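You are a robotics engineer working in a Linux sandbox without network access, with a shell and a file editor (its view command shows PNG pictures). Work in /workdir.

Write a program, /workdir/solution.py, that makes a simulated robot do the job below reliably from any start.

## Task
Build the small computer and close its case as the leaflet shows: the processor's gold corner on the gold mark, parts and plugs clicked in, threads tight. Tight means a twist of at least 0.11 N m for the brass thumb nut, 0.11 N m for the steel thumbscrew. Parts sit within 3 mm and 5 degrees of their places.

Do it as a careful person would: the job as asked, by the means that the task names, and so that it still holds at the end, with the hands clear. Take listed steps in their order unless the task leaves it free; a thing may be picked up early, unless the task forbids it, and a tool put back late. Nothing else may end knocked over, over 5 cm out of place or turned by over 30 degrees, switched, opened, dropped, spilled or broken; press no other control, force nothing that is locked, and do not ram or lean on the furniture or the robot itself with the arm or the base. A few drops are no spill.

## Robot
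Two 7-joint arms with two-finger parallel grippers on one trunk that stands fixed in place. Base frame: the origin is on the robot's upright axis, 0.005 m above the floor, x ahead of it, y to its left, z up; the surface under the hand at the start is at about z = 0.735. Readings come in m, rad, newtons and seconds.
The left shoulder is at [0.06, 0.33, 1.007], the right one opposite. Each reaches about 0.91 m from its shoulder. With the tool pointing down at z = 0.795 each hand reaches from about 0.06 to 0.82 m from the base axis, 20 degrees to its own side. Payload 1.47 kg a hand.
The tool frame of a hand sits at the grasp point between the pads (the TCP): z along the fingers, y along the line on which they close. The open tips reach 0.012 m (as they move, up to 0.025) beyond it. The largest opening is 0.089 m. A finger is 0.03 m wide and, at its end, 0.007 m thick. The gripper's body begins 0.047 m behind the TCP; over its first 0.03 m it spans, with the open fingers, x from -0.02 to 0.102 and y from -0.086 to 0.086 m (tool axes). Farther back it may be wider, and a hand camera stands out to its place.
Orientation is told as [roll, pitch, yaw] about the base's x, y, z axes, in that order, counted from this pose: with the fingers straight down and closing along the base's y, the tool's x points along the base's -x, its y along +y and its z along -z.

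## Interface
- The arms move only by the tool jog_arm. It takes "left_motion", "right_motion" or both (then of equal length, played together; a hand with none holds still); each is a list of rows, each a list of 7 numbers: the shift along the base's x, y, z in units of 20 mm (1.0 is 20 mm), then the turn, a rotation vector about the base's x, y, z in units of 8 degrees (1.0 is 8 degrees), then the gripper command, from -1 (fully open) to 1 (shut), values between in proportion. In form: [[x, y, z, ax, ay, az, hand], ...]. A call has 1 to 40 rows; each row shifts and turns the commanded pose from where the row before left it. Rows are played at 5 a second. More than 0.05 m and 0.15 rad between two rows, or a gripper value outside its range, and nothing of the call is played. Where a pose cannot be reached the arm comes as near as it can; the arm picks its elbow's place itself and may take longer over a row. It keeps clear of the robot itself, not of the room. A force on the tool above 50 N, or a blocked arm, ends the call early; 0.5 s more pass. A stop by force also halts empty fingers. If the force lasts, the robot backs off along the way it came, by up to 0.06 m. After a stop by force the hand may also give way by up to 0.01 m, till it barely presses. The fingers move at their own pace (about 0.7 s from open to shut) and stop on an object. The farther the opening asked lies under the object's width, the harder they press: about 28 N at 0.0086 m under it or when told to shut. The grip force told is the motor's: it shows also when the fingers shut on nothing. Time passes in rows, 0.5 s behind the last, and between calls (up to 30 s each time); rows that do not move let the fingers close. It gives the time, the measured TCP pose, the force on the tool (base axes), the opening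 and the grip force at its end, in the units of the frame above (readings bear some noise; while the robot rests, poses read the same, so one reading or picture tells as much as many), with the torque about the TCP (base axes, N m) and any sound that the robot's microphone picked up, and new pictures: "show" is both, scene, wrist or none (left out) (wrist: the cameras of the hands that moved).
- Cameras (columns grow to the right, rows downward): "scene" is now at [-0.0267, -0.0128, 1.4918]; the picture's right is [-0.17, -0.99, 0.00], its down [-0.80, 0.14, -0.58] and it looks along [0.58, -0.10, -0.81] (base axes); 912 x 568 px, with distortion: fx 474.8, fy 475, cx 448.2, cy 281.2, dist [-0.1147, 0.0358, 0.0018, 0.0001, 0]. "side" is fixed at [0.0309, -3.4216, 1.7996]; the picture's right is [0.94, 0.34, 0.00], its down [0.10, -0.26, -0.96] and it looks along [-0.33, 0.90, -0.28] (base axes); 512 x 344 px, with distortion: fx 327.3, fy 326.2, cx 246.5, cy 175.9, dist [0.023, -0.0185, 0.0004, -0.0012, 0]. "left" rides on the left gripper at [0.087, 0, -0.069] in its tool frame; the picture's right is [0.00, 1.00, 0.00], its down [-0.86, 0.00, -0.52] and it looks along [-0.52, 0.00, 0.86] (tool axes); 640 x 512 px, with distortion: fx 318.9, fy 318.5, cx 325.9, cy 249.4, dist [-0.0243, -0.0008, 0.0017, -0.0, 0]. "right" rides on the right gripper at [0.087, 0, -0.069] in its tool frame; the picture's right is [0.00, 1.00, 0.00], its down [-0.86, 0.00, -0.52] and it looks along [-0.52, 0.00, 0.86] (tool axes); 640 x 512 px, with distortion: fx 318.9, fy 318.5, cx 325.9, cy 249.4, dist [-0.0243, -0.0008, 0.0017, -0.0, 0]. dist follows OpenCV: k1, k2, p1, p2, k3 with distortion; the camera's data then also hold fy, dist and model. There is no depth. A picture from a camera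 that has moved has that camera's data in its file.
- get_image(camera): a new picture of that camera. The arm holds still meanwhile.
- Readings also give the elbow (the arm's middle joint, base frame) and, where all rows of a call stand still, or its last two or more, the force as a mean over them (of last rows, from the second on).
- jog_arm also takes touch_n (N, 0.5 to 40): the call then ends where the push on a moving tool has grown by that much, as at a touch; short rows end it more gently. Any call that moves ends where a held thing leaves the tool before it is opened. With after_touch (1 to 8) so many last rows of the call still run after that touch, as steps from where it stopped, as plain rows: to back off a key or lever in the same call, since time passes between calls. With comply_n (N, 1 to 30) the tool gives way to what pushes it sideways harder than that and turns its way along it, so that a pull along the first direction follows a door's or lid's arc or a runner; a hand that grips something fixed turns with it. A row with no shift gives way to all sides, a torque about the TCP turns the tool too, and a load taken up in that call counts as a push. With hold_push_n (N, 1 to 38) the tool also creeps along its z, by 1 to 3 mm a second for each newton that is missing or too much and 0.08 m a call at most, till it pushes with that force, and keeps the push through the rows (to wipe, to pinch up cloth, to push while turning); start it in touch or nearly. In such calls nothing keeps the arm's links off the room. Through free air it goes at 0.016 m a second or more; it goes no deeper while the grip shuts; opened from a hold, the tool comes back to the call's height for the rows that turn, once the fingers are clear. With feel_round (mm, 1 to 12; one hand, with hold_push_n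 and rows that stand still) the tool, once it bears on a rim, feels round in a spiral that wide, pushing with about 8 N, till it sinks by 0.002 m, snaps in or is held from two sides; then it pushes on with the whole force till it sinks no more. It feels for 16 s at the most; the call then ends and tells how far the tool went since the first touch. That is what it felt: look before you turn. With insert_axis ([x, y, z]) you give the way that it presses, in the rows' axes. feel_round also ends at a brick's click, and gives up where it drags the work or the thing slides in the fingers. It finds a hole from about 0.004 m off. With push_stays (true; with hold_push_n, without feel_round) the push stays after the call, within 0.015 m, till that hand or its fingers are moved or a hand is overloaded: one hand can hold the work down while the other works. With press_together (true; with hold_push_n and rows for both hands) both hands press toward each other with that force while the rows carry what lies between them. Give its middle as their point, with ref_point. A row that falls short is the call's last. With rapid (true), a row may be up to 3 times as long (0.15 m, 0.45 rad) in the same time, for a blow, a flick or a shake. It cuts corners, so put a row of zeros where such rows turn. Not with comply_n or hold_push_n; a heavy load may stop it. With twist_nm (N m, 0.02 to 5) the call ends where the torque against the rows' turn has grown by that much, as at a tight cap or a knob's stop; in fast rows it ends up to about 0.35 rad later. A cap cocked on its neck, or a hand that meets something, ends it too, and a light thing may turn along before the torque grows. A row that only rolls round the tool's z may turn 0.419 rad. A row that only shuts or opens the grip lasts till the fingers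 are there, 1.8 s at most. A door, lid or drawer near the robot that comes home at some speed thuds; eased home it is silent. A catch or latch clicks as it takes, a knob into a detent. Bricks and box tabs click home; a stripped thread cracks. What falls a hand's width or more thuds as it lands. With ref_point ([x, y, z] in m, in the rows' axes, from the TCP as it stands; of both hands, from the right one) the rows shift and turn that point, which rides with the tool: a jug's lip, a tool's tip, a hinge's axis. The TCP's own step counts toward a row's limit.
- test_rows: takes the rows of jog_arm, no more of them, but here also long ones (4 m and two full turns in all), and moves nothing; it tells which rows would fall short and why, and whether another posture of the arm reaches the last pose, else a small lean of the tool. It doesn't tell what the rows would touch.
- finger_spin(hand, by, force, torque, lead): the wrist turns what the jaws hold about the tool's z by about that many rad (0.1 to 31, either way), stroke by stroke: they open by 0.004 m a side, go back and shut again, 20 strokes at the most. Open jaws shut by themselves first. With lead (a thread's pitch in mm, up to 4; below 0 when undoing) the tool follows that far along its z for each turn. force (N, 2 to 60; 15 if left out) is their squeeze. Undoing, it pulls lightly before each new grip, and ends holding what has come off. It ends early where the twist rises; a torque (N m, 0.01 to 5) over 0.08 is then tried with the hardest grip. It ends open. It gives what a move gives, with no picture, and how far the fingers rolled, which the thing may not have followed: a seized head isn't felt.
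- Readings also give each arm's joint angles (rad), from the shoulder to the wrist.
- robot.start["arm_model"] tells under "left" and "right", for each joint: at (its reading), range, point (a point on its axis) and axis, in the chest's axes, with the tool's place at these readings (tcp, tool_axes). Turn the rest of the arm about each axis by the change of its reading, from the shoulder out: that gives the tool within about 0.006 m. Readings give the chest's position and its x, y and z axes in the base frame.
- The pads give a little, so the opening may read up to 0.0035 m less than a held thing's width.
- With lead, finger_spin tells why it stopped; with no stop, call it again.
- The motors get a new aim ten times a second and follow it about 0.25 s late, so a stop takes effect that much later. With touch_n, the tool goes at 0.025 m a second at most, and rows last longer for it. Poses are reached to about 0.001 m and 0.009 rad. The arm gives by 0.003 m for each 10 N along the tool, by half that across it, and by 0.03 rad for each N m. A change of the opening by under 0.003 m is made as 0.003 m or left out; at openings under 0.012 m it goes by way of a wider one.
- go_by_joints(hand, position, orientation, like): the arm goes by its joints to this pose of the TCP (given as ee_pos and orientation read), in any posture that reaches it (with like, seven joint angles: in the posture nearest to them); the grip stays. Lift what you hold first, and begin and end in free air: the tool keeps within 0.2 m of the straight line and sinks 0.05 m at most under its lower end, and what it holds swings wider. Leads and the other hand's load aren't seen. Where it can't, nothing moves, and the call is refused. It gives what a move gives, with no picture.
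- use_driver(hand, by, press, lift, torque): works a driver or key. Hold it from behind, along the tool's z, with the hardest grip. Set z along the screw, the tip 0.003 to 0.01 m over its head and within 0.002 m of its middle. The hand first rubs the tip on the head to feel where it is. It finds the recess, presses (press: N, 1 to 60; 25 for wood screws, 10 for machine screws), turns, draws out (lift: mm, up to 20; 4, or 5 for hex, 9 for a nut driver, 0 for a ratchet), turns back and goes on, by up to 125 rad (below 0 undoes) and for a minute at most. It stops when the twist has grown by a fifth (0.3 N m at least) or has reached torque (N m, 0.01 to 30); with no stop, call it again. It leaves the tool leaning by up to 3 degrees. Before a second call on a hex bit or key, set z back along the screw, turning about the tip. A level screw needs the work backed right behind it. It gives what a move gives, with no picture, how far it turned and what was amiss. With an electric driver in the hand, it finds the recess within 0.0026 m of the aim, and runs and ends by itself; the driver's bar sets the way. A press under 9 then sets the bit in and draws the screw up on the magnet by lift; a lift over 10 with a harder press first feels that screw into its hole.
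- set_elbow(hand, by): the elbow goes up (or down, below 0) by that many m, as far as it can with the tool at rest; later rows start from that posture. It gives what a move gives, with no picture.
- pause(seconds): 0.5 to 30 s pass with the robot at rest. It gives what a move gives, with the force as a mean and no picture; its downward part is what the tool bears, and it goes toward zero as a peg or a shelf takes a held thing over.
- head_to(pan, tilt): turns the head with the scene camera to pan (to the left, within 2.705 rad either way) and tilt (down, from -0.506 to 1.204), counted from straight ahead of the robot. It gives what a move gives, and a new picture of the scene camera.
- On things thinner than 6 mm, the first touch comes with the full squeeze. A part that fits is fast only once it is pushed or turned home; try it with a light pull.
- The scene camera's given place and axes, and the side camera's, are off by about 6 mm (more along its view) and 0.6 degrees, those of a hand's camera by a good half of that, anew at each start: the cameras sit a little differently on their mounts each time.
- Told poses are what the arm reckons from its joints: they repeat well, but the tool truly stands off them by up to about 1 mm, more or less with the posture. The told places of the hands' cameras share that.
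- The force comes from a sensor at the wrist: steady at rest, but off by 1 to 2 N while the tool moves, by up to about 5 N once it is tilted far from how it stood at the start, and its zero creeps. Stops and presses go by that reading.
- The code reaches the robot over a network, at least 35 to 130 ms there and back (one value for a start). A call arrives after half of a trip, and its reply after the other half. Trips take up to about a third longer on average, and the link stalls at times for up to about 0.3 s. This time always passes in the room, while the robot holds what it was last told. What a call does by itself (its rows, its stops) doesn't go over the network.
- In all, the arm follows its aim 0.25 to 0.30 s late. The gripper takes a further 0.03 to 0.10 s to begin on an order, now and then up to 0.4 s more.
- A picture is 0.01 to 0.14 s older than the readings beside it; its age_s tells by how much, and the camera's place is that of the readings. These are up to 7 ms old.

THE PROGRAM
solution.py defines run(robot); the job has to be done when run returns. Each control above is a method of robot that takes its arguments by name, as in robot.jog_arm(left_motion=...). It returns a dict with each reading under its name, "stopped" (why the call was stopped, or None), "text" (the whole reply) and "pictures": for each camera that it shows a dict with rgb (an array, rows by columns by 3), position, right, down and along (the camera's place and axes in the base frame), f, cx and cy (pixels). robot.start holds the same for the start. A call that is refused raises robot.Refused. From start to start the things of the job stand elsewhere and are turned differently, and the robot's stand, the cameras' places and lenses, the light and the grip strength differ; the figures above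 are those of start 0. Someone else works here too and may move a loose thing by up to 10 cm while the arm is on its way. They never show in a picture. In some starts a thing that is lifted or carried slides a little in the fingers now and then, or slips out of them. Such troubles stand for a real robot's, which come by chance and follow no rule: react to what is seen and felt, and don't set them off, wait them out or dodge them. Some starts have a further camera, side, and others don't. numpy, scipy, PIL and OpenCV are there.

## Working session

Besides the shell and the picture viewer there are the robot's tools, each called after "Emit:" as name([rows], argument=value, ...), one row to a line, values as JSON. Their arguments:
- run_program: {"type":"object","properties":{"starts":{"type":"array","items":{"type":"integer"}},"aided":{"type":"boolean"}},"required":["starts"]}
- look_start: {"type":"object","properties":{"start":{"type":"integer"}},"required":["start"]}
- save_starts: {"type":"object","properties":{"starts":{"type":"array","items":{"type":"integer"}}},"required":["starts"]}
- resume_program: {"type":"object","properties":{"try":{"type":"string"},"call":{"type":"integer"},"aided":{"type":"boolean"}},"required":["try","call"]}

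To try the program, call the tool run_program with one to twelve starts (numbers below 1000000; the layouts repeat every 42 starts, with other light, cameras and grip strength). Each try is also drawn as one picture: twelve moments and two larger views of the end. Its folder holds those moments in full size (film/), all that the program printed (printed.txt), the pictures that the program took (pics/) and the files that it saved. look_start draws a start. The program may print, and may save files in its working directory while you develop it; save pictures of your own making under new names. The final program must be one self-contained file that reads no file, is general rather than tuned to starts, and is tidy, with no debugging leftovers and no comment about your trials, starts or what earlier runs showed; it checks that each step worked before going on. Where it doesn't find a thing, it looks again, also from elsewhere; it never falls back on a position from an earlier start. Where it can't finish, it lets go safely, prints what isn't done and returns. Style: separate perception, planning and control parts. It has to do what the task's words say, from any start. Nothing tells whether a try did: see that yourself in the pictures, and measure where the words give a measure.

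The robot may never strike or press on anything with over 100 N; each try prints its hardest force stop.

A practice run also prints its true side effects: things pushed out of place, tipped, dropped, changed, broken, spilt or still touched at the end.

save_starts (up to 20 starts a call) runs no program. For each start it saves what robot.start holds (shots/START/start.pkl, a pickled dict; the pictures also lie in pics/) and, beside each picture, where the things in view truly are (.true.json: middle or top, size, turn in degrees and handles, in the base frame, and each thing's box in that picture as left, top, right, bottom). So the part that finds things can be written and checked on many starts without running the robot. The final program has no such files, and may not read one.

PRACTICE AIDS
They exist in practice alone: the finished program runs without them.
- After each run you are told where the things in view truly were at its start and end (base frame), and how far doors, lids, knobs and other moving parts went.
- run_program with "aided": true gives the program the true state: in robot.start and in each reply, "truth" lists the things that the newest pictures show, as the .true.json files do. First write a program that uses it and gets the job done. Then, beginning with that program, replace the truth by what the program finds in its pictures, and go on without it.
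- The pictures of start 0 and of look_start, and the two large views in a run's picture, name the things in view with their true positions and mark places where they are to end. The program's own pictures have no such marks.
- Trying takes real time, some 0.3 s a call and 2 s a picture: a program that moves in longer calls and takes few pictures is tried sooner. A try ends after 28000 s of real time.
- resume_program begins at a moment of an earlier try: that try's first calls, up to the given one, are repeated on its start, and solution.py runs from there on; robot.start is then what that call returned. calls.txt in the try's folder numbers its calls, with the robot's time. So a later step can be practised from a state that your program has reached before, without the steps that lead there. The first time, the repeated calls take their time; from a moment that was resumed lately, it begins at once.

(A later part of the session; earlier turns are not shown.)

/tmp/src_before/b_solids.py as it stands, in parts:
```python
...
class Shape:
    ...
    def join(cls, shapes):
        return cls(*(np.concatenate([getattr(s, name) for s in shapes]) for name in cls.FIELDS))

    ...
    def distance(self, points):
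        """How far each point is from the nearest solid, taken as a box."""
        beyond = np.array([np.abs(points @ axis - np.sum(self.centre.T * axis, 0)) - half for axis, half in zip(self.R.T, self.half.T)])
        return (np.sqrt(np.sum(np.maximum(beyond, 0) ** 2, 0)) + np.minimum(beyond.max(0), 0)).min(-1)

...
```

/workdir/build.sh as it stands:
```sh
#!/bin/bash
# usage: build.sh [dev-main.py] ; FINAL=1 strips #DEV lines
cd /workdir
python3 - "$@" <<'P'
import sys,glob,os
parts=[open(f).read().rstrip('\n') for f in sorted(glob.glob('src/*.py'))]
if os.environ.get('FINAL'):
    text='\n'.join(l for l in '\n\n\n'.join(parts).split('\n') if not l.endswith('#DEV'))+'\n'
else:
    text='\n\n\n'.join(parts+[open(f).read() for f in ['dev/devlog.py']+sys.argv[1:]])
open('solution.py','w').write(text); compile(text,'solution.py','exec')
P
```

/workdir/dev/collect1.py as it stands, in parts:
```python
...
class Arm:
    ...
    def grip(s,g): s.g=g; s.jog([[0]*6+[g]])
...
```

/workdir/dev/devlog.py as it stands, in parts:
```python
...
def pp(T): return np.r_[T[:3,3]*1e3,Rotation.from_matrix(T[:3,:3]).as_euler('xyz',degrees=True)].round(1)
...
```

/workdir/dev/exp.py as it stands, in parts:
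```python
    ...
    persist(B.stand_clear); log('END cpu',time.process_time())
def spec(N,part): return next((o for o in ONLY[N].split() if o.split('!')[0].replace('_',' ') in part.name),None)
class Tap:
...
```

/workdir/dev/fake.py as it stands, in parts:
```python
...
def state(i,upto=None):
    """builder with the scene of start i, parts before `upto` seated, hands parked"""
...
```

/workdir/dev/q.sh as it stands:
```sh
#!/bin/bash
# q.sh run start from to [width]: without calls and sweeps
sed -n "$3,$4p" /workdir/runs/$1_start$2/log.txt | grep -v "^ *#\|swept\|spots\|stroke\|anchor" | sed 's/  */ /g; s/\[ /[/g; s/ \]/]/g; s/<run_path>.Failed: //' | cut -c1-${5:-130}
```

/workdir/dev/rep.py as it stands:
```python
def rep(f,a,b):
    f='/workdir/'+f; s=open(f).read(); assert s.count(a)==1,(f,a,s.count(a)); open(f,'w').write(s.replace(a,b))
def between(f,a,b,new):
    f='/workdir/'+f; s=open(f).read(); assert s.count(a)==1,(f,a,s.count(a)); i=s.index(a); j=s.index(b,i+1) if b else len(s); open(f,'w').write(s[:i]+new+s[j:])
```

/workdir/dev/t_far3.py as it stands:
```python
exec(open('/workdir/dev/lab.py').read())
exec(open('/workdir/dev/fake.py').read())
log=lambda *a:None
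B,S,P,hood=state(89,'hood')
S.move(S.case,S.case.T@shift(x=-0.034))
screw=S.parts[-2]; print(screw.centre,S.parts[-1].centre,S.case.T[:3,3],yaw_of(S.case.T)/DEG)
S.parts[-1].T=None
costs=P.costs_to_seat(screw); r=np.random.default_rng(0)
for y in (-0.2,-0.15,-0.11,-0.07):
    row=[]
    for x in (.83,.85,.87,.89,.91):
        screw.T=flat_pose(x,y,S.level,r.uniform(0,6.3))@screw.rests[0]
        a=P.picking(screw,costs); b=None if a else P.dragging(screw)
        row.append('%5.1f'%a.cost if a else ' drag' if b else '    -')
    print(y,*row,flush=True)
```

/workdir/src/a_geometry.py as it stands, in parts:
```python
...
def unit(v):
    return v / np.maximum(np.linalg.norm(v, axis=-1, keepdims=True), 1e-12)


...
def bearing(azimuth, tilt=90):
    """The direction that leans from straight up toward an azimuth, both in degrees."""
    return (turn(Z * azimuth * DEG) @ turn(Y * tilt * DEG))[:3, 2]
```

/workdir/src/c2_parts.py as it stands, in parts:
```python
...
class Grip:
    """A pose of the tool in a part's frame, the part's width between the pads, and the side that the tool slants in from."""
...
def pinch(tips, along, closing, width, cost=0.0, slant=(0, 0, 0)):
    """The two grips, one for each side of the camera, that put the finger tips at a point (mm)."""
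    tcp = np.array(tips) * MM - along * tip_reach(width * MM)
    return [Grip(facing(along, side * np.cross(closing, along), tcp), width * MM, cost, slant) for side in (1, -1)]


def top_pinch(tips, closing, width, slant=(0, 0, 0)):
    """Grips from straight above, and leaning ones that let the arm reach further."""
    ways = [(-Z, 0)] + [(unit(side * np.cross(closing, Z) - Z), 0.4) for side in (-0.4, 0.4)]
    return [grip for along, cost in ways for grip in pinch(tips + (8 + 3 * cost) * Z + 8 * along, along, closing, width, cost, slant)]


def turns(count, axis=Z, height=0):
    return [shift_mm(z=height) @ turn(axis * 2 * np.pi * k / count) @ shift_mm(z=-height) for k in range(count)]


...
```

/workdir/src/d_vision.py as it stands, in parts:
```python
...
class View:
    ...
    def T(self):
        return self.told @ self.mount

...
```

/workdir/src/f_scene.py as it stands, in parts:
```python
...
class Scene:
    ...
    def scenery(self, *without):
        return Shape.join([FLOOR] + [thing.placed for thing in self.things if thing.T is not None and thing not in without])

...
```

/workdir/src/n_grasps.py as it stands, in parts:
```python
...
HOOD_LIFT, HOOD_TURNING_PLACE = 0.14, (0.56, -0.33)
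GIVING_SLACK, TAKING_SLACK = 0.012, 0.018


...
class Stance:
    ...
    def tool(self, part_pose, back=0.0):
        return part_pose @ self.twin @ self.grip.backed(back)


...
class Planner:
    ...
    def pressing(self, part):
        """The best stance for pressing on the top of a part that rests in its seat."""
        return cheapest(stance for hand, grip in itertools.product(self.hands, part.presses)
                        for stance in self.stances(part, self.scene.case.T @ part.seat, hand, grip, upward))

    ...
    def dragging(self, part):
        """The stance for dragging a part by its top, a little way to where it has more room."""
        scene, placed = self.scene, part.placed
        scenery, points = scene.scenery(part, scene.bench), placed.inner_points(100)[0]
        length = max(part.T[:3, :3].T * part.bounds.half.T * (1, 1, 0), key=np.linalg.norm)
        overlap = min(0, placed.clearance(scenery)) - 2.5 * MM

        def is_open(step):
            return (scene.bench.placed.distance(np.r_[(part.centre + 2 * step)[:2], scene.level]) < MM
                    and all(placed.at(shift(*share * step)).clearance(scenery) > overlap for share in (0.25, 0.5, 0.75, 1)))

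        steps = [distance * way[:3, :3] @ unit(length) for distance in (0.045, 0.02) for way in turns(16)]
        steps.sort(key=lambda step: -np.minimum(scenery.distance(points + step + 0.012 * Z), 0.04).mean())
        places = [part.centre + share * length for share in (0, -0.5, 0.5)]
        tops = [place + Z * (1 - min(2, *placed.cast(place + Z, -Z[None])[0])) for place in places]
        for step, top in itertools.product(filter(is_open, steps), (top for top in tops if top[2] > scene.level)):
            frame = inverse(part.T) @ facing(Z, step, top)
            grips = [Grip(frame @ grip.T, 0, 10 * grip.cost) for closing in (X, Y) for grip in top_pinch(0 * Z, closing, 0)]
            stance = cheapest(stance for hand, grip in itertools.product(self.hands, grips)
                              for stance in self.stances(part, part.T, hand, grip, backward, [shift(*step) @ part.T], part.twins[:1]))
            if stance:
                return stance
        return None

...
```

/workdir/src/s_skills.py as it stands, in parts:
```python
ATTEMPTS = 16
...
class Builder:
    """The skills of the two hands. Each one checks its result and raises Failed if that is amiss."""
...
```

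```bash
cd /workdir && cp src/n_grasps.py /tmp/n_grasps_before.py && cat > /tmp/e3.py <<'E'
exec(open('/workdir/dev/rep.py').read())
rep('src/n_grasps.py','''        steps = [distance * way[:3, :3] @ unit(length) for distance in (0.045, 0.02) for way in turns(16)]
        steps.sort(key=lambda step: -np.minimum(scenery.distance(points + step + 0.012 * Z), 0.04).mean())
''','''        def gain(step):
            stretch = min(np.linalg.norm(part.centre + step - hand.kinematics.shoulder) for hand in self.hands)
            return np.minimum(scenery.distance(points + step + 0.012 * Z), 0.04).mean() - 0.5 * max(0, stretch - EASY_REACH)

        steps = sorted((distance * way[:3, :3] @ unit(length) for distance in (0.045, 0.02) for way in turns(16)), key=gain, reverse=True)
''')
rep('src/n_grasps.py','''            grips = [Grip(frame @ grip.T, 0, 10 * grip.cost) for closing in (X, Y) for grip in top_pinch(0 * Z, closing, 0)]
''','''            grips = [Grip(frame @ grip.T, 0, 10 * grip.cost) for grip in DRAG_GRIPS]
''')
rep('src/n_grasps.py','''GIVING_SLACK, TAKING_SLACK = 0.012, 0.018
''','''GIVING_SLACK, TAKING_SLACK = 0.012, 0.018
EASY_REACH = 0.85  # from a shoulder
DRAG_GRIPS = (top_pinch(0 * Z, X, 0) + top_pinch(0 * Z, Y, 0)  # on a top at the origin, to be dragged along x
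              + [grip for lean in (33, 43) for grip in pinch(-5 * bearing(0, 90 + lean), -bearing(0, lean), X, 0, lean / 60)])
E
python3 /tmp/e3.py && sed -i 's/a=P.picking(screw,costs); b/a=None; b/; s/(.83,.85,.87,.89,.91)/(.87,.89,.91)/' dev/t_far3.py && export OMP_NUM_THREADS=1; time python3 dev/t_far3.py
```

```text
[ 0.82 -0.07  0.75] [ 0.5  -0.3   0.75] [ 0.59 -0.04  0.74] -7.958144992486872
-0.2   9.6   9.4  12.6     -     -
-0.15   9.0  13.1  10.4  16.7     -
-0.11  10.5  12.5   9.8     -     -
-0.07  11.7   9.5     -     -     -  File "/tmp/e3.py", line 14
    ''','''GIVING_SLACK, TAKING_SLACK = 0.012, 0.018
        ^
SyntaxError: unterminated triple-quoted string literal (detected at line 17)

real	6m52.472s
user	6m49.935s
sys	0m0.407s
```

```bash
cd /workdir && echo "''')" >> /tmp/e3.py && sed -i 's/lean \/ 60)\])$/lean \/ 60)])/' /tmp/e3.py && tail -5 /tmp/e3.py && python3 /tmp/e3.py && sed -i 's/a=P.picking(screw,costs); b/a=None; b/; s/(.83,.85,.87,.89,.91)/(.87,.89,.91)/' dev/t_far3.py && export OMP_NUM_THREADS=1 && time timeout 400 python3 dev/t_far3.py
```

```text
''','''GIVING_SLACK, TAKING_SLACK = 0.012, 0.018
EASY_REACH = 0.85  # from a shoulder
DRAG_GRIPS = (top_pinch(0 * Z, X, 0) + top_pinch(0 * Z, Y, 0)  # on a top at the origin, to be dragged along x
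              + [grip for lean in (33, 43) for grip in pinch(-5 * bearing(0, 90 + lean), -bearing(0, lean), X, 0, lean / 60)])
''')
[ 0.82 -0.07  0.75] [ 0.5  -0.3   0.75] [ 0.59 -0.04  0.74] -7.958144992486872
-0.2  drag  drag     -
-0.15  drag  drag     -
-0.11  drag  drag     -
-0.07  drag     -     -
real	3m10.261s
user	3m9.415s
sys	0m0.410s
```

```bash
cd /workdir && python3 - <<'E'
s=open('dev/exp.py').read().split('\n')
s[0]="ONLY={91:'proc',95:'proc',92:'proc!!',88:'data_plug power_plug!^',90:'proc!! data_plug power_plug^',93:'proc!!!',94:'proc!!! data_plug power_plug^',96:'proc!!!',97:'proc!!'}; ATTEMPTS=12; SKIP=True; SEED=3"
s='\n'.join(s).replace("o.split('!')[0].replace('_',' ')","o.strip('!^~').replace('_',' ')")
s+='''
_press=Builder.press
def press(B,h,zero,floor,most):
    N=int(os.getcwd().split('start')[-1])
    return _press(B,h,zero,floor,7 if h.part and '^' in (spec(N,h.part) or '') else most)
Builder.press=press
'''
open('dev/exp.py','w').write(s.replace("power_plug!^","power_plug^"))
E
cat dev/dry.sh; export OMP_NUM_THREADS=1; dev/dry.sh 91 95 processor plug 2>&1 | tail -12 | cut -c1-160; cat > /tmp/t.py <<'E'
exec(open('/workdir/dev/lab.py').read())
exec(open('/workdir/dev/fake.py').read())
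log=lambda *a:None
for i in (88,90,94):
    B,S,P,p=state(i,'power plug'); p.T=S.case.T@p.seat
    s=P.pressing(p); print(s.hand.side,s.cost,pp(s.tool(p.T)))
E
python3 /tmp/t.py; ./build.sh dev/exp.py
```

```text
#!/bin/bash
cd /workdir; export OMP_NUM_THREADS=1 OPENBLAS_NUM_THREADS=1
python3 dev/t_dry.py "$@" 2>&1 | tee /tmp/dry_$1.out | grep -vE "^      #|over seat|down\?|clicked|pressed|started|centre by|RESULT|watch $|FELT|top at|cpu" | sed 's/\[[^]]*\]//g' | tr -d '\n' | sed 's/PART/\n/g; s/== /\n==/g; s/  */ /g' | grep -E "==|pick|FAILED|GAVEUP" | cut -c1-${W:-400}
==start 91views 18
 processor pick right 1 cost 0.05 width 38.0 open 55.9 seat cost 0.03 open 55.9 
 data plug pick right 6 cost 6.85 width 15.7 open 19.9 hand over 3 cost 4.40 + 0.64 seat cost 0.64 open 17.1 
 power plug pick right 6 cost 7.74 width 29.3 open 42.0 hand over 0 cost 5.13 + 1.39 seat cost 1.40 open 16.8 
==start 95views 18
 processor pick right 1 cost 0.04 width 38.0 open 55.9 seat cost 0.02 open 55.9 
 data plug pick right 7 cost 6.77 width 15.7 open 19.9 hand over 3 cost 4.24 + 0.49 seat cost 0.64 open 17.1 
 power plug pick right 6 cost 7.50 width 29.3 open 42.0 hand over 0 cost 5.02 + 1.45 seat cost 1.40 open 16.8 
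left 0.024898288906446037 [583.5 -26.7 816.8 180.   -0.   14.2]
left 0.025127206011263413 [503.5 -88.3 809.7 180.   -0.  -11.3]
left 0.024860228077726487 [567.5 -71.3 818.3 180.   -0.   12. ]
```

Emit:
run_program(starts=[91,95,92,88,90,93,94,96,97])

```text
start 91: the program ran to its end; ended at 80 s after 44 calls; force stops 0; side effects: none; picture: runs/028_start91/film.png
truly, at the start (base frame, m): black case hood middle [0.507, -0.434, 0.823], turned -84.0 degrees; square processor middle [0.356, 0.095, 0.765], turned -81.0 degrees; low fan cooler middle [0.403, 0.239, 0.767], turned -103.0 degrees; blue memory module middle [0.574, 0.436, 0.769], turned -82.0 degrees; blue memory module middle [0.579, 0.398, 0.769], turned -82.0 degrees; green network card middle [0.588, 0.35, 0.79], turned -82.0 degrees; red sound card middle [0.594, 0.305, 0.79], turned -82.0 degrees; solid-state disk middle [0.45, 0.386, 0.802], turned -115.0 degrees; solid-state disk middle [0.414, 0.403, 0.802], turned -115.0 degrees; solid-state disk middle [0.377, 0.42, 0.802], turned -115.0 degrees; clock cell middle [0.366, 0.038, 0.76], turned -81.0 degrees; brass thumb nut middle [0.394, -0.229, 0.754], turned 83.0 degrees; brass thumb nut middle [0.306, 0.159, 0.754], turned -78.0 degrees; orange heat sink middle [0.545, 0.235, 0.757], turned -110.0 degrees; white case fan middle [0.274, 0.305, 0.759], turned 80.0 degrees; black power plug middle [0.617, -0.157, 0.798], turned 98.0 degrees
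truly, at the end (base frame, m): black case hood middle [0.507, -0.434, 0.823], turned -84.0 degrees; square processor middle [0.532, 0.031, 0.771], turned -82.0 degrees; low fan cooler middle [0.403, 0.239, 0.767], turned -103.0 degrees; blue memory module middle [0.579, 0.398, 0.769], turned -82.0 degrees; green network card middle [0.588, 0.35, 0.79], turned -82.0 degrees; red sound card middle [0.594, 0.305, 0.79], turned -82.0 degrees; solid-state disk middle [0.45, 0.386, 0.802], turned -115.0 degrees; solid-state disk middle [0.414, 0.403, 0.802], turned -115.0 degrees; solid-state disk middle [0.377, 0.42, 0.802], turned -115.0 degrees; clock cell middle [0.366, 0.038, 0.76], turned -81.0 degrees; orange heat sink middle [0.545, 0.235, 0.757], turned -110.0 degrees; white case fan middle [0.274, 0.305, 0.759], turned 80.0 degrees; black power plug middle [0.617, -0.157, 0.798], turned 98.0 degrees; disk holder middle [0.414, 0.403, 0.762], turned -115.0 degrees; card holder middle [0.583, 0.369, 0.76], turned -82.0 degrees

start 95: the program ran to its end; ended at 78 s after 45 calls; force stops 0; side effects: none; picture: runs/028_start95/film.png
truly, at the start (base frame, m): black case hood middle [0.567, -0.422, 0.814], turned -122.0 degrees; square processor middle [0.41, 0.166, 0.757], turned -95.0 degrees; low fan cooler middle [0.495, 0.335, 0.758], turned -78.0 degrees; blue memory module middle [0.676, 0.476, 0.76], turned -89.0 degrees; blue memory module middle [0.676, 0.438, 0.76], turned -89.0 degrees; green network card middle [0.679, 0.389, 0.781], turned -89.0 degrees; red sound card middle [0.679, 0.343, 0.781], turned -89.0 degrees; solid-state disk middle [0.539, 0.476, 0.793], turned -92.0 degrees; solid-state disk middle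 [0.499, 0.477, 0.793], turned -92.0 degrees; solid-state disk middle [0.459, 0.479, 0.793], turned -92.0 degrees; clock cell middle [0.405, 0.109, 0.752], turned -95.0 degrees; brass thumb nut middle [0.331, -0.1, 0.745], turned -8.0 degrees; brass thumb nut middle [0.374, -0.152, 0.745], turned -89.0 degrees; orange heat sink middle [0.475, 0.249, 0.748], turned -87.0 degrees; white case fan middle [0.659, 0.241, 0.751], turned -124.0 degrees; black power plug middle [0.594, -0.151, 0.79], turned 82.0 degrees
truly, at the end (base frame, m): black case hood middle [0.567, -0.422, 0.814], turned -122.0 degrees; square processor middle [0.561, 0.054, 0.763], turned -98.0 degrees; low fan cooler middle [0.495, 0.335, 0.758], turned -78.0 degrees; blue memory module middle [0.676, 0.476, 0.76], turned -89.0 degrees; blue memory module middle [0.676, 0.438, 0.76], turned -89.0 degrees; green network card middle [0.679, 0.389, 0.781], turned -89.0 degrees; red sound card middle [0.679, 0.343, 0.781], turned -89.0 degrees; solid-state disk middle [0.539, 0.476, 0.793], turned -92.0 degrees; solid-state disk middle [0.499, 0.477, 0.793], turned -92.0 degrees; solid-state disk middle [0.459, 0.479, 0.793], turned -92.0 degrees; clock cell middle [0.405, 0.109, 0.752], turned -95.0 degrees; brass thumb nut middle [0.331, -0.1, 0.745], turned -8.0 degrees; brass thumb nut middle [0.374, -0.152, 0.745], turned -89.0 degrees; orange heat sink middle [0.475, 0.249, 0.748], turned -87.0 degrees; white case fan middle [0.659, 0.241, 0.751], turned -124.0 degrees; black power plug middle [0.594, -0.151, 0.79], turned 82.0 degrees

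start 92: the program ran to its end; ended at 245 s after 139 calls; force stops 0; side effects: mini cell on the floor; picture: runs/028_start92/film.png
truly, at the start (base frame, m): black case hood middle [0.606, -0.389, 0.816], turned 175.0 degrees; square processor middle [0.489, 0.135, 0.759], turned -104.0 degrees; low fan cooler middle [0.611, 0.315, 0.76], turned -106.0 degrees; blue memory module middle [0.814, 0.431, 0.762], turned -100.0 degrees; blue memory module middle [0.807, 0.393, 0.762], turned -100.0 degrees; green network card middle [0.801, 0.345, 0.783], turned -100.0 degrees; red sound card middle [0.793, 0.299, 0.783], turned -100.0 degrees; solid-state disk middle [0.653, 0.469, 0.795], turned -80.0 degrees; solid-state disk middle [0.614, 0.462, 0.795], turned -80.0 degrees; solid-state disk middle [0.574, 0.455, 0.795], turned -80.0 degrees; clock cell middle [0.475, 0.08, 0.754], turned -104.0 degrees; brass thumb nut middle [0.514, 0.366, 0.747], turned -54.0 degrees; brass thumb nut middle [0.48, -0.034, 0.747], turned -8.0 degrees; orange heat sink middle [0.51, 0.281, 0.75], turned -34.0 degrees; white case fan middle [0.578, 0.241, 0.753], turned -8.0 degrees; black power plug middle [0.658, -0.164, 0.792], turned 76.0 degrees
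truly, at the end (base frame, m): black case hood middle [0.606, -0.389, 0.816], turned 175.0 degrees; square processor middle [0.648, 0.042, 0.765], turned -104.0 degrees; low fan cooler middle [0.611, 0.315, 0.76], turned -106.0 degrees; blue memory module middle [0.814, 0.431, 0.762], turned -100.0 degrees; blue memory module middle [0.807, 0.393, 0.762], turned -100.0 degrees; green network card middle [0.801, 0.345, 0.783], turned -100.0 degrees; red sound card middle [0.793, 0.299, 0.783], turned -100.0 degrees; solid-state disk middle [0.653, 0.469, 0.795], turned -80.0 degrees; solid-state disk middle [0.614, 0.462, 0.795], turned -80.0 degrees; solid-state disk middle [0.574, 0.455, 0.795], turned -80.0 degrees; brass thumb nut middle [0.514, 0.366, 0.747], turned -54.0 degrees; brass thumb nut middle [0.48, -0.034, 0.747], turned -8.0 degrees; orange heat sink middle [0.51, 0.281, 0.75], turned -34.0 degrees; white case fan middle [0.578, 0.241, 0.753], turned -8.0 degrees; black power plug middle [0.658, -0.164, 0.792], turned 76.0 degrees; red data plug middle [0.609, -0.152, 0.79], turned 133.0 degrees

start 88: the program ran to its end; ended at 969 s after 550 calls; force stops 0; side effects: none; picture: runs/028_start88/film.png
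truly, at the start (base frame, m): black case hood middle [0.637, -0.426, 0.822], turned 81.0 degrees; square processor middle [0.363, 0.107, 0.765], turned -74.0 degrees; low fan cooler middle [0.443, 0.553, 0.766], turned -34.0 degrees; blue memory module middle [0.598, 0.405, 0.768], turned -74.0 degrees; blue memory module middle [0.608, 0.369, 0.768], turned -74.0 degrees; green network card middle [0.623, 0.322, 0.789], turned -74.0 degrees; red sound card middle [0.636, 0.278, 0.789], turned -74.0 degrees; solid-state disk middle [0.457, 0.418, 0.801], turned -46.0 degrees; solid-state disk middle [0.428, 0.39, 0.801], turned -46.0 degrees; solid-state disk middle [0.399, 0.362, 0.801], turned -46.0 degrees; clock cell middle [0.379, 0.052, 0.76], turned -74.0 degrees; brass thumb nut middle [0.405, -0.135, 0.754], turned 9.0 degrees; brass thumb nut middle [0.46, -0.185, 0.753], turned 108.0 degrees; orange heat sink middle [0.405, 0.24, 0.756], turned -22.0 degrees; white case fan middle [0.739, 0.071, 0.759], turned 99.0 degrees; black power plug middle [0.66, -0.105, 0.798], turned 104.0 degrees
truly, at the end (base frame, m): black case hood middle [0.637, -0.426, 0.822], turned 81.0 degrees; square processor middle [0.363, 0.107, 0.765], turned -74.0 degrees; low fan cooler middle [0.443, 0.553, 0.766], turned -34.0 degrees; blue memory module middle [0.598, 0.405, 0.768], turned -74.0 degrees; blue memory module middle [0.608, 0.369, 0.768], turned -74.0 degrees; green network card middle [0.623, 0.322, 0.789], turned -74.0 degrees; red sound card middle [0.636, 0.278, 0.789], turned -74.0 degrees; solid-state disk middle [0.457, 0.418, 0.801], turned -46.0 degrees; solid-state disk middle [0.428, 0.39, 0.801], turned -46.0 degrees; solid-state disk middle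 [0.399, 0.362, 0.801], turned -46.0 degrees; clock cell middle [0.379, 0.052, 0.76], turned -74.0 degrees; brass thumb nut middle [0.405, -0.135, 0.754], turned 9.0 degrees; brass thumb nut middle [0.46, -0.185, 0.753], turned 108.0 degrees; orange heat sink middle [0.405, 0.24, 0.756], turned -22.0 degrees; white case fan middle [0.739, 0.071, 0.759], turned 99.0 degrees; black power plug middle [0.604, -0.04, 0.783], turned 118.0 degrees
FAILED power plug Failed('the fingers have no room to take the power plug')

start 90: the program ran to its end; ended at 993 s after 510 calls; force stops 0; side effects: mini main plug is still touched; mini main lead is still touched; picture: runs/028_start90/film.png
truly, at the start (base frame, m): black case hood middle [0.479, -0.437, 0.815], turned 151.0 degrees; square processor middle [0.367, 0.122, 0.757], turned -98.0 degrees; low fan cooler middle [0.396, 0.243, 0.759], turned 35.0 degrees; blue memory module middle [0.679, 0.404, 0.761], turned -99.0 degrees; blue memory module middle [0.673, 0.366, 0.761], turned -99.0 degrees; green network card middle [0.667, 0.318, 0.782], turned -99.0 degrees; red sound card middle [0.66, 0.272, 0.782], turned -99.0 degrees; solid-state disk middle [0.529, 0.408, 0.794], turned -82.0 degrees; solid-state disk middle [0.489, 0.402, 0.794], turned -82.0 degrees; solid-state disk middle [0.45, 0.396, 0.794], turned -82.0 degrees; clock cell middle [0.359, 0.065, 0.752], turned -98.0 degrees; brass thumb nut middle [0.258, -0.316, 0.746], turned 155.0 degrees; brass thumb nut middle [0.318, 0.071, 0.747], turned -88.0 degrees; orange heat sink middle [0.619, 0.191, 0.749], turned -111.0 degrees; white case fan middle [0.725, 0.167, 0.751], turned -87.0 degrees; black power plug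 middle [0.539, -0.193, 0.79], turned 79.0 degrees
truly, at the end (base frame, m): black case hood middle [0.479, -0.437, 0.815], turned 151.0 degrees; square processor middle [0.511, 0.03, 0.763], turned -102.0 degrees; low fan cooler middle [0.396, 0.243, 0.759], turned 35.0 degrees; blue memory module middle [0.679, 0.404, 0.761], turned -99.0 degrees; blue memory module middle [0.673, 0.366, 0.761], turned -99.0 degrees; green network card middle [0.667, 0.318, 0.782], turned -99.0 degrees; red sound card middle [0.66, 0.272, 0.782], turned -99.0 degrees; solid-state disk middle [0.529, 0.408, 0.794], turned -82.0 degrees; solid-state disk middle [0.489, 0.402, 0.794], turned -82.0 degrees; solid-state disk middle [0.45, 0.396, 0.794], turned -82.0 degrees; clock cell middle [0.359, 0.065, 0.753], turned -98.0 degrees; brass thumb nut middle [0.258, -0.316, 0.746], turned 155.0 degrees; brass thumb nut middle [0.318, 0.071, 0.747], turned -88.0 degrees; orange heat sink middle [0.619, 0.191, 0.749], turned -111.0 degrees; white case fan middle [0.725, 0.167, 0.751], turned -87.0 degrees; black power plug middle [0.514, -0.075, 0.785], turned 77.0 degrees
FAILED power plug Failed('the power plug did not go into its seat')

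start 93: the program ran to its end; ended at 353 s after 213 calls; force stops 0; side effects: none; picture: runs/028_start93/film.png
truly, at the start (base frame, m): black case hood middle [0.65, -0.421, 0.806], turned 40.0 degrees; square processor middle [0.334, 0.025, 0.749], turned -80.0 degrees; low fan cooler middle [0.409, 0.228, 0.75], turned -178.0 degrees; blue memory module middle [0.51, 0.438, 0.752], turned -75.0 degrees; blue memory module middle [0.52, 0.402, 0.752], turned -75.0 degrees; green network card middle [0.534, 0.355, 0.773], turned -75.0 degrees; red sound card middle [0.545, 0.31, 0.773], turned -75.0 degrees; solid-state disk middle [0.342, 0.342, 0.785], turned -94.0 degrees; solid-state disk middle [0.302, 0.345, 0.785], turned -94.0 degrees; solid-state disk middle [0.262, 0.348, 0.785], turned -94.0 degrees; clock cell middle [0.344, -0.031, 0.744], turned -80.0 degrees; brass thumb nut middle [0.291, 0.239, 0.737], turned 114.0 degrees; brass thumb nut middle [0.33, -0.162, 0.739], turned -36.0 degrees; orange heat sink middle [0.496, 0.153, 0.74], turned 18.0 degrees; white case fan middle [0.331, 0.154, 0.743], turned -73.0 degrees; black power plug middle [0.612, -0.192, 0.782], turned 100.0 degrees
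truly, at the end (base frame, m): black case hood middle [0.65, -0.421, 0.806], turned 40.0 degrees; square processor middle [0.517, -0.008, 0.755], turned -80.0 degrees; low fan cooler middle [0.409, 0.228, 0.75], turned -178.0 degrees; blue memory module middle [0.51, 0.438, 0.752], turned -75.0 degrees; blue memory module middle [0.52, 0.402, 0.752], turned -75.0 degrees; green network card middle [0.534, 0.355, 0.773], turned -75.0 degrees; red sound card middle [0.545, 0.31, 0.773], turned -75.0 degrees; solid-state disk middle [0.342, 0.342, 0.785], turned -94.0 degrees; solid-state disk middle [0.302, 0.345, 0.785], turned -94.0 degrees; solid-state disk middle [0.262, 0.348, 0.785], turned -94.0 degrees; clock cell middle [0.344, -0.031, 0.744], turned -80.0 degrees; brass thumb nut middle [0.291, 0.239, 0.737], turned 114.0 degrees; brass thumb nut middle [0.33, -0.162, 0.739], turned -36.0 degrees; orange heat sink middle [0.496, 0.153, 0.74], turned 18.0 degrees; white case fan middle [0.331, 0.154, 0.743], turned -73.0 degrees; black power plug middle [0.612, -0.192, 0.782], turned 100.0 degrees

start 94: the program ran to its end; ended at 1499 s after 903 calls; force stops 0; side effects: none; picture: runs/028_start94/film.png
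truly, at the start (base frame, m): black case hood middle [0.651, -0.392, 0.824], turned 180.0 degrees; square processor middle [0.358, 0.055, 0.766], turned -78.0 degrees; low fan cooler middle [0.322, 0.228, 0.768], turned 114.0 degrees; blue memory module middle [0.532, 0.454, 0.77], turned -59.0 degrees; blue memory module middle [0.551, 0.421, 0.77], turned -59.0 degrees; green network card middle [0.578, 0.38, 0.791], turned -59.0 degrees; red sound card middle [0.602, 0.341, 0.791], turned -59.0 degrees; solid-state disk middle [0.367, 0.359, 0.803], turned -87.0 degrees; solid-state disk middle [0.327, 0.357, 0.803], turned -87.0 degrees; solid-state disk middle [0.287, 0.355, 0.803], turned -87.0 degrees; clock cell middle [0.37, -0.001, 0.762], turned -78.0 degrees; brass thumb nut middle [0.412, -0.013, 0.755], turned -167.0 degrees; brass thumb nut middle [0.452, -0.184, 0.755], turned -17.0 degrees; orange heat sink middle [0.421, 0.17, 0.758], turned -146.0 degrees; white case fan middle [0.602, 0.22, 0.76], turned 113.0 degrees; black power plug middle [0.641, -0.154, 0.799], turned 102.0 degrees
truly, at the end (base frame, m): black case hood middle [0.651, -0.392, 0.824], turned 180.0 degrees; square processor middle [0.542, 0.028, 0.772], turned -78.0 degrees; low fan cooler middle [0.322, 0.228, 0.768], turned 114.0 degrees; blue memory module middle [0.532, 0.454, 0.77], turned -59.0 degrees; blue memory module middle [0.551, 0.421, 0.77], turned -59.0 degrees; green network card middle [0.578, 0.38, 0.791], turned -59.0 degrees; red sound card middle [0.602, 0.341, 0.791], turned -59.0 degrees; solid-state disk middle [0.367, 0.359, 0.803], turned -87.0 degrees; solid-state disk middle [0.287, 0.355, 0.803], turned -87.0 degrees; clock cell middle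 [0.37, -0.001, 0.762], turned -78.0 degrees; brass thumb nut middle [0.412, -0.013, 0.755], turned -167.0 degrees; brass thumb nut middle [0.452, -0.184, 0.755], turned -17.0 degrees; orange heat sink middle [0.421, 0.17, 0.758], turned -146.0 degrees; white case fan middle [0.602, 0.22, 0.76], turned 113.0 degrees; black power plug middle [0.59, -0.094, 0.789], turned 102.0 degrees; red data plug middle [0.508, -0.086, 0.78], turned 102.0 degrees
FAILED power plug Failed('the fingers have no room to take the power plug')

start 96: the program ran to its end; ended at 348 s after 217 calls; force stops 0; side effects: none; picture: runs/028_start96/film.png
truly, at the start (base frame, m): black case hood middle [0.492, -0.406, 0.81], turned -5.0 degrees; square processor middle [0.395, 0.131, 0.752], turned -99.0 degrees; low fan cooler middle [0.428, 0.25, 0.754], turned 68.0 degrees; blue memory module middle [0.674, 0.451, 0.756], turned -81.0 degrees; blue memory module middle [0.68, 0.414, 0.756], turned -81.0 degrees; green network card middle [0.689, 0.366, 0.777], turned -81.0 degrees; red sound card middle [0.696, 0.32, 0.777], turned -81.0 degrees; solid-state disk middle [0.504, 0.435, 0.789], turned -97.0 degrees; solid-state disk middle [0.464, 0.44, 0.789], turned -97.0 degrees; solid-state disk middle [0.425, 0.446, 0.789], turned -97.0 degrees; clock cell middle [0.386, 0.075, 0.748], turned -99.0 degrees; brass thumb nut middle [0.494, -0.241, 0.741], turned 97.0 degrees; brass thumb nut middle [0.338, -0.199, 0.741], turned 55.0 degrees; orange heat sink middle [0.561, 0.241, 0.744], turned -124.0 degrees; white case fan middle [0.658, 0.224, 0.746], turned 106.0 degrees; black power plug middle [0.583, -0.167, 0.785], turned 81.0 degrees
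truly, at the end (base frame, m): black case hood middle [0.492, -0.406, 0.81], turned -5.0 degrees; square processor middle [0.556, 0.039, 0.758], turned -100.0 degrees; low fan cooler middle [0.428, 0.25, 0.754], turned 68.0 degrees; blue memory module middle [0.674, 0.451, 0.756], turned -81.0 degrees; blue memory module middle [0.68, 0.414, 0.756], turned -81.0 degrees; green network card middle [0.689, 0.366, 0.777], turned -81.0 degrees; red sound card middle [0.696, 0.32, 0.777], turned -81.0 degrees; solid-state disk middle [0.504, 0.435, 0.789], turned -97.0 degrees; solid-state disk middle [0.464, 0.44, 0.789], turned -97.0 degrees; solid-state disk middle [0.425, 0.446, 0.789], turned -97.0 degrees; clock cell middle [0.385, 0.075, 0.748], turned -99.0 degrees; brass thumb nut middle [0.494, -0.241, 0.741], turned 97.0 degrees; brass thumb nut middle [0.338, -0.199, 0.741], turned 55.0 degrees; orange heat sink middle [0.561, 0.241, 0.744], turned -124.0 degrees; white case fan middle [0.658, 0.224, 0.746], turned 106.0 degrees; black power plug middle [0.583, -0.167, 0.785], turned 81.0 degrees

start 97: the program ran to its end; ended at 192 s after 111 calls; force stops 0; side effects: none; picture: runs/028_start97/film.png
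truly, at the start (base frame, m): black case hood middle [0.553, -0.321, 0.823], turned -79.0 degrees; square processor middle [0.332, 0.189, 0.766], turned -79.0 degrees; low fan cooler middle [0.319, 0.298, 0.767], turned -40.0 degrees; blue memory module middle [0.509, 0.559, 0.769], turned -77.0 degrees; blue memory module middle [0.517, 0.522, 0.769], turned -77.0 degrees; green network card middle [0.53, 0.474, 0.79], turned -77.0 degrees; red sound card middle [0.541, 0.43, 0.79], turned -77.0 degrees; solid-state disk middle [0.381, 0.469, 0.802], turned -87.0 degrees; solid-state disk middle [0.342, 0.467, 0.802], turned -87.0 degrees; solid-state disk middle [0.302, 0.465, 0.802], turned -87.0 degrees; clock cell middle [0.343, 0.133, 0.761], turned -79.0 degrees; brass thumb nut middle [0.357, -0.19, 0.755], turned 167.0 degrees; brass thumb nut middle [0.38, -0.116, 0.755], turned -92.0 degrees; orange heat sink middle [0.662, 0.301, 0.757], turned 140.0 degrees; white case fan middle [0.451, 0.302, 0.76], turned -2.0 degrees; black power plug middle [0.61, -0.069, 0.799], turned 102.0 degrees
truly, at the end (base frame, m): black case hood middle [0.553, -0.321, 0.823], turned -79.0 degrees; square processor middle [0.509, 0.112, 0.772], turned -78.0 degrees; low fan cooler middle [0.319, 0.298, 0.767], turned -40.0 degrees; green network card middle [0.53, 0.474, 0.79], turned -77.0 degrees; red sound card middle [0.541, 0.43, 0.79], turned -77.0 degrees; solid-state disk middle [0.381, 0.469, 0.802], turned -87.0 degrees; solid-state disk middle [0.342, 0.467, 0.802], turned -87.0 degrees; solid-state disk middle [0.302, 0.465, 0.802], turned -87.0 degrees; clock cell middle [0.342, 0.133, 0.761], turned -80.0 degrees; brass thumb nut middle [0.357,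 -0.19, 0.755], turned 167.0 degrees; brass thumb nut middle [0.38, -0.116, 0.755], turned -92.0 degrees; orange heat sink middle [0.662, 0.301, 0.757], turned 140.0 degrees; white case fan middle [0.451, 0.302, 0.76], turned -2.0 degrees; black power plug middle [0.61, -0.069, 0.799], turned 102.0 degrees; red data plug middle [0.56, -0.08, 0.798], turned 160.0 degrees; steel thumbscrew middle [0.381, -0.27, 0.756], turned -74.0 degrees
```

```bash
cd /workdir && for s in 88 90 94; do echo == $s; a=$(grep -n "PART power" runs/028_start$s/log.txt | head -1 | cut -d: -f1); dev/q.sh 028 $s $a $((a+110)) 140 | grep -v "orient" | head -40; done
```

```text
== 88
PART power plug cpu 3
 pick right 6 cost 6.54 width 29.3 open 42.0 [689.7 -96.6 818.2 -180. 0. -165.7]
 follow power plug near 0.54 far 0.54 c 0.89 n 231 moved [1.96 0.65 0.11 -0.01 -0. -0.32]
 follow power plug near 0.68 far 0.68 c 0.93 n 324 moved [0.58 0.73 -0.25 0.67 2.2 -0.5]
 hand over 0 cost 3.82 + 1.77 [646.8 -78.3 833.3 144.3 1.6 -167.4] [604.8 -55. 830.2 -125. 0. -165.7]
FAILED the left arm has no free way
 follow power plug near 0.58 far 0.58 c 0.92 n 318 moved [0.04 0.11 -0.36 0.21 0.67 -0.1]
 hand over 0 cost 4.82 + 3.78 [646.7 -78.2 832.9 144.1 2.1 -167.9] [604.8 -55. 830.2 -125. 0. -165.7]
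FAILED the left arm has no free way
 follow power plug near 0.57 far 0.57 c 0.92 n 312 moved [0.27 0.15 -0.24 0.16 0. -0.03]
 hand over 5 cost 6.10 + 4.54 [646.9 -78.2 832.6 144. 2.1 -167.9] [598.7 -56.6 830.2 123. -12.3 32.5]
 follow power plug near 0.55 far 0.55 c 0.90 n 327 moved [0.57 -0.25 0.97 0.2 0.05 0.07]
 follow power plug near 0.68 far 0.70 c 0.48 n 100 moved [-0.27 -1.58 -0.76 -0.04 -0.35 2.75]
 seat cost 2.04 open 28.5 [592.2 -22.6 802.2 180. -21.8 14.4]
 watch 
 follow power plug near 0.46 far 0.46 c 0.35 n 235 moved [-2.48 0.24 1.93 -0.52 -2.46 0.38]
 over seat [-2.74 -1.06 15.61 -0.54 2.52 -0.51]
 down? [0.27 -4.28 9.28 -0.16 -0.57 -0.53]
 wiggled 0.6 [-1.4 2.97 6.8 0.1 0.58 0.33] [0.08 0.02 -0.04]
 down? [-2.14 4.52 6.92 0.2 1.09 0.61]
 pressed 7 [1.6 -1.4 5.7] [0.02 -0.02 -0.03] sank 0.2 over floor 8.9 False
 wiggled 1.2 [-0.24 -0.7 6.12 -0.37 -0.17 -0.17] [0.01 -0.11 -0.06]
 down? [-0.2 -0.74 6.37 -0.62 -0.46 -0.17]
 pressed 7 [0.9 -1.5 5.3] [0.03 -0.14 -0.05] sank 0.1 over floor 8.2 False
 wiggled 1.8 [-0.22 -0.58 6.36 -0. 0.17 -0.] [0.04 -0.08 -0.05]
 pressed 7 [0.1 -0.7 5.6] [0.12 -0.15 0.01] sank 0.9 over floor 8.2 False
 wiggled 2.6 [-0.11 -0.7 6.13 0.21 0.35 -0.02] [0.03 -0.12 -0.04]
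 pressed 7 [1.2 -0.2 6.3] [0.03 -0.18 -0.04] sank 0.4 over floor 8.1 False
FAILED the power plug did not go into its seat
 seat cost 2.04 open 28.5 [593.1 -22.9 804.8 -179.7 -24.3 14.7]
 watch 
 follow power plug near 0.51 far 0.50 c 0.31 n 228 moved [0.07 -0.3 0.16 0.05 -0.97 -0.47]
 over seat [-0.79 2.4 15.88 0.49 1.39 0.57]
 down? [0.37 1.62 7.16 0.44 0.24 0.26]
 pressed 7 [1.7 -2.2 4.3] [-0.01 -0.2 -0.06] sank 1.3 over floor 7.9 False
 pressed 7 [0.5 -1. 6.3] [0.06 -0.18 0.01] sank 0.3 over floor 7.6 False
 wiggled 0.6 [-0.43 -0.18 5.42 -0.13 -0.1 -0.35] [0.12 -0.13 -0.01]
 pressed 7 [0. 0.2 5.8] [0.12 -0.13 0.01] sank 0.1 over floor 7.4 False
 wiggled 1.2 [-0.47 -0.14 5.41 -0.13 -0.04 -0.12] [0.09 -0.16 -0.02]
 pressed 7 [0.1 0.4 5.9] [0.06 -0.14 -0.01] sank 0.2 over floor 7.2 False
== 90
PART power plug cpu 29
 pick right 6 cost 6.16 width 29.3 open 42.0 [569.9 -199.4 810.9 -180. 0. 168.7]
 follow power plug near 0.51 far 0.52 c 0.69 n 254 moved [-0.37 0.59 -0.03 -0.01 -0. -0.31]
 follow power plug near 0.62 far 0.63 c 0.78 n 339 moved [-0.08 -0.07 0.11 0.4 1.27 -0.51]
 hand over 0 cost 3.65 + 1.45 [539.2 -163.6 826.6 144.6 0.7 167.5] [511.3 -125.1 823.1 -125. 0. 168.7]
 follow power plug near 0.45 far 0.46 c 0.76 n 352 moved [-0.04 0.84 0.23 0.98 1.94 -0.03]
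 follow power plug near 0.84 far 0.84 c 0.60 n 141 moved [-0.45 -1.05 -0.03 -0.87 0.72 3.29]
 seat cost 0.05 open 28.5 [520.1 -91.7 794.8 -180. -0.1 168.7]
 watch 
 follow power plug near 0.50 far 0.48 c 0.68 n 301 moved [-0.4 0.27 0.68 0.03 -1.07 -0.16]
 over seat [0.2 -0.77 17.1 -0.05 -0.86 -0.09]
 down? [0.84 -1.68 9.47 0.13 -0.46 0.08]
 wiggled 0.6 [-2.64 0.97 6.49 0.07 0.69 -0.43] [-0.07 -0.02 -0.09]
 down? [-3.79 0.92 6.48 0.08 0.75 -0.95]
 pressed 7 [-0.3 -1.2 5.7] [-0.09 -0.08 -0.14] sank 0.4 over floor 8.1 False
 wiggled 1.2 [0.19 0.1 6.52 -0.33 0.17 0.09] [-0.11 -0.09 -0.09]
 pressed 7 [0.3 -0.7 5.3] [-0.09 -0.06 -0.08] sank 0.4 over floor 8.3 False
 wiggled 1.8 [0.17 0.17 6.32 -0.22 0.06 0.26] [-0.04 -0.11 -0.08]
 pressed 7 [-0.2 -0.4 6.6] [-0.06 -0.06 -0.06] sank 0.6 over floor 8.0 False
 wiggled 2.6 [0.18 0.22 6.21 -0.33 0.29 0.09] [-0.08 -0.1 -0.07]
 pressed 7 [0.4 -1.1 5.2] [-0.03 -0.05 -0.09] sank 0.1 over floor 8.4 False
FAILED the power plug did not go into its seat
 seat cost 0.05 open 28.5 [520. -91.7 795.5 180. -1.2 168.5]
 watch 
 follow power plug near 0.49 far 0.50 c 0.66 n 309 moved [0.4 -0.45 -0.71 0.21 1.92 0.13]
 over seat [-1.67 1.06 17.16 -0.37 2.54 0.1]
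 down? [-0.78 -0.37 7.07 -0.54 0.53 0.15]
 pressed 7 [1.5 -2.6 5.4] [-0.14 -0.13 -0.07] sank 0.4 over floor 8.7 False
 wiggled 0.6 [-0.75 -0.35 6.8 0.03 0.13 -0.07] [-0.08 -0.01 -0.05]
 pressed 7 [1. -1.4 5.6] [-0.07 -0.11 -0.04] sank 0.8 over floor 8.4 False
 wiggled 1.2 [-0.98 -0.26 6.9 -0.09 0.13 0.04] [-0.09 -0.02 -0.05]
 pressed 7 [-0.8 -0.5 5.8] [-0.04 -0.1 -0.04] sank 1.0 over floor 8.5 False
 wiggled 1.8 [-0.81 -0.59 7.11 0.14 0.02 0.16] [-0.14 -0.02 -0.04]
 pressed 7 [1.1 -1.4 5.3] [-0.07 -0.13 -0.04] sank 0.8 over floor 8.6 False
 wiggled 2.6 [-0.92 -0.41 7.1 0.14 0.13 -0.07] [-0.12 -0.03 -0.04]
 pressed 7 [0. -0.7 4.9] [-0.08 -0.12 -0.04] sank 1.1 over floor 8.6 False
== 94
PART power plug cpu 122
 pick right 6 cost 6.42 width 29.3 open 42.0 [672.2 -146.7 819.6 -180. 0. -168.]
 follow power plug near 0.58 far 0.59 c 0.71 n 231 moved [-0.21 0.32 0.28 -0.01 -0.01 -0.71]
 follow power plug near 0.72 far 0.74 c 0.76 n 348 moved [0. 0.44 0.38 1.4 2.18 0.24]
 hand over 0 cost 3.91 + 1.60 [629.3 -126.9 835.1 143.6 2. -169.1] [589. -101.7 831.7 -125. 0. -168.]
 follow power plug near 0.50 far 0.56 c 0.82 n 329 moved [3.07 0.77 -2.69 1.53 8.44 0.98]
 follow power plug near 0.15 far 0.10 c 0.51 n 224 moved [-2.42 0.42 -0. 0.38 -1.1 -0.73]
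FAILED the fingers met something
 follow power plug near 0.57 far 0.56 c 0.82 n 329 moved [-0.14 0.2 -0.27 -0.1 -0.2 0.09]
 hand over 0 cost 4.90 + 2.61 [630.4 -126.3 832.8 141.6 9.2 -173.3] [589. -101.7 831.7 -125. 0. -168.]
FAILED the left arm has no free way
 follow power plug near 0.56 far 0.57 c 0.82 n 327 moved [-0.35 0.3 0.49 -0.21 -0.69 -0.2]
 hand over 0 cost 5.90 + 4.60 [630.3 -126.8 833. 141.9 8.5 -173.] [589. -101.7 831.7 -125. 0. -168.]
FAILED the left arm has no free way
 follow power plug near 0.58 far 0.58 c 0.80 n 328 moved [-0.28 -0.39 -0.54 0.01 -0.24 0.05]
 hand over 4 cost 7.19 + 5.34 [630. -126.2 832.8 141.9 8.4 -172.8] [582.8 -103. 831.7 -123. 12.3 -149.8]
 follow power plug near 0.52 far 0.53 c 0.74 n 327 moved [0.17 -0.01 0.27 0.2 0.34 0.02]
 follow power plug near 0.22 far 0.11 c 0.69 n 149 moved [-2.47 -1.52 0.03 -0.28 0.34 -0.03]
 seat cost 3.04 open 28.5 [577.6 -68.9 803.5 -180. 21.6 -168.]
 watch 
 follow power plug near 0.32 far 0.33 c 0.60 n 282 moved [-1.51 0.61 1.74 0.23 -0.09 -0.72]
 over seat [2.41 0.49 15.42 -0.37 0.1 0.39]
 down? [1.06 -0.98 7.54 -0.1 -0.01 -0.19]
 pressed 7 [-0.7 0.1 5.6] [0.12 -0.08 -0.02] sank 1.0 over floor 8.5 False
 wiggled 0.6 [-1.84 -0.35 6.41 0.17 0.15 0.09] [0.1 0.06 -0.04]
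 pressed 7 [1.2 -0.5 5.9] [0.02 -0.03 -0.02] sank 0.1 over floor 8.3 False
 wiggled 1.2 [-1.76 -0.33 6.07 0.38 -0.14 -0.12] [0.14 0.06 0.]
 pressed 7 [-0.9 0.6 7.4] [0.07 0.09 -0.03] sank -0.0 over floor 8.0 False
 wiggled 1.8 [-2.21 -0.06 5.85 0.38 -0.02 0.29] [0.06 0.01 -0.07]
 pressed 7 [1.9 -0.4 6.4] [0. -0.01 -0.14] sank 0.0 over floor 7.8 False
 wiggled 2.6 [-2.19 -0.08 5.55 0.27 -0.02 0.07] [0.11 0.02 -0.03]
 pressed 7 [1.4 -0.8 6.6] [-0.04 0.03 -0.11] sank 0.0 over floor 7.5 False
FAILED the power plug did not go into its seat
 seat cost 3.04 open 28.5 [575.6 -70. 804.6 179.5 21.5 -168.8]
 watch 
 follow power plug near 0.33 far 0.30 c 0.47 n 278 moved [-0.5 -0.01 0.03 0.07 -0.79 -0.38]
 over seat [-2.24 0.52 14.23 0.09 -0.39 0.36]
 down? [-1.64 -0.39 6.81 -0.01 0.12 0.2]
```

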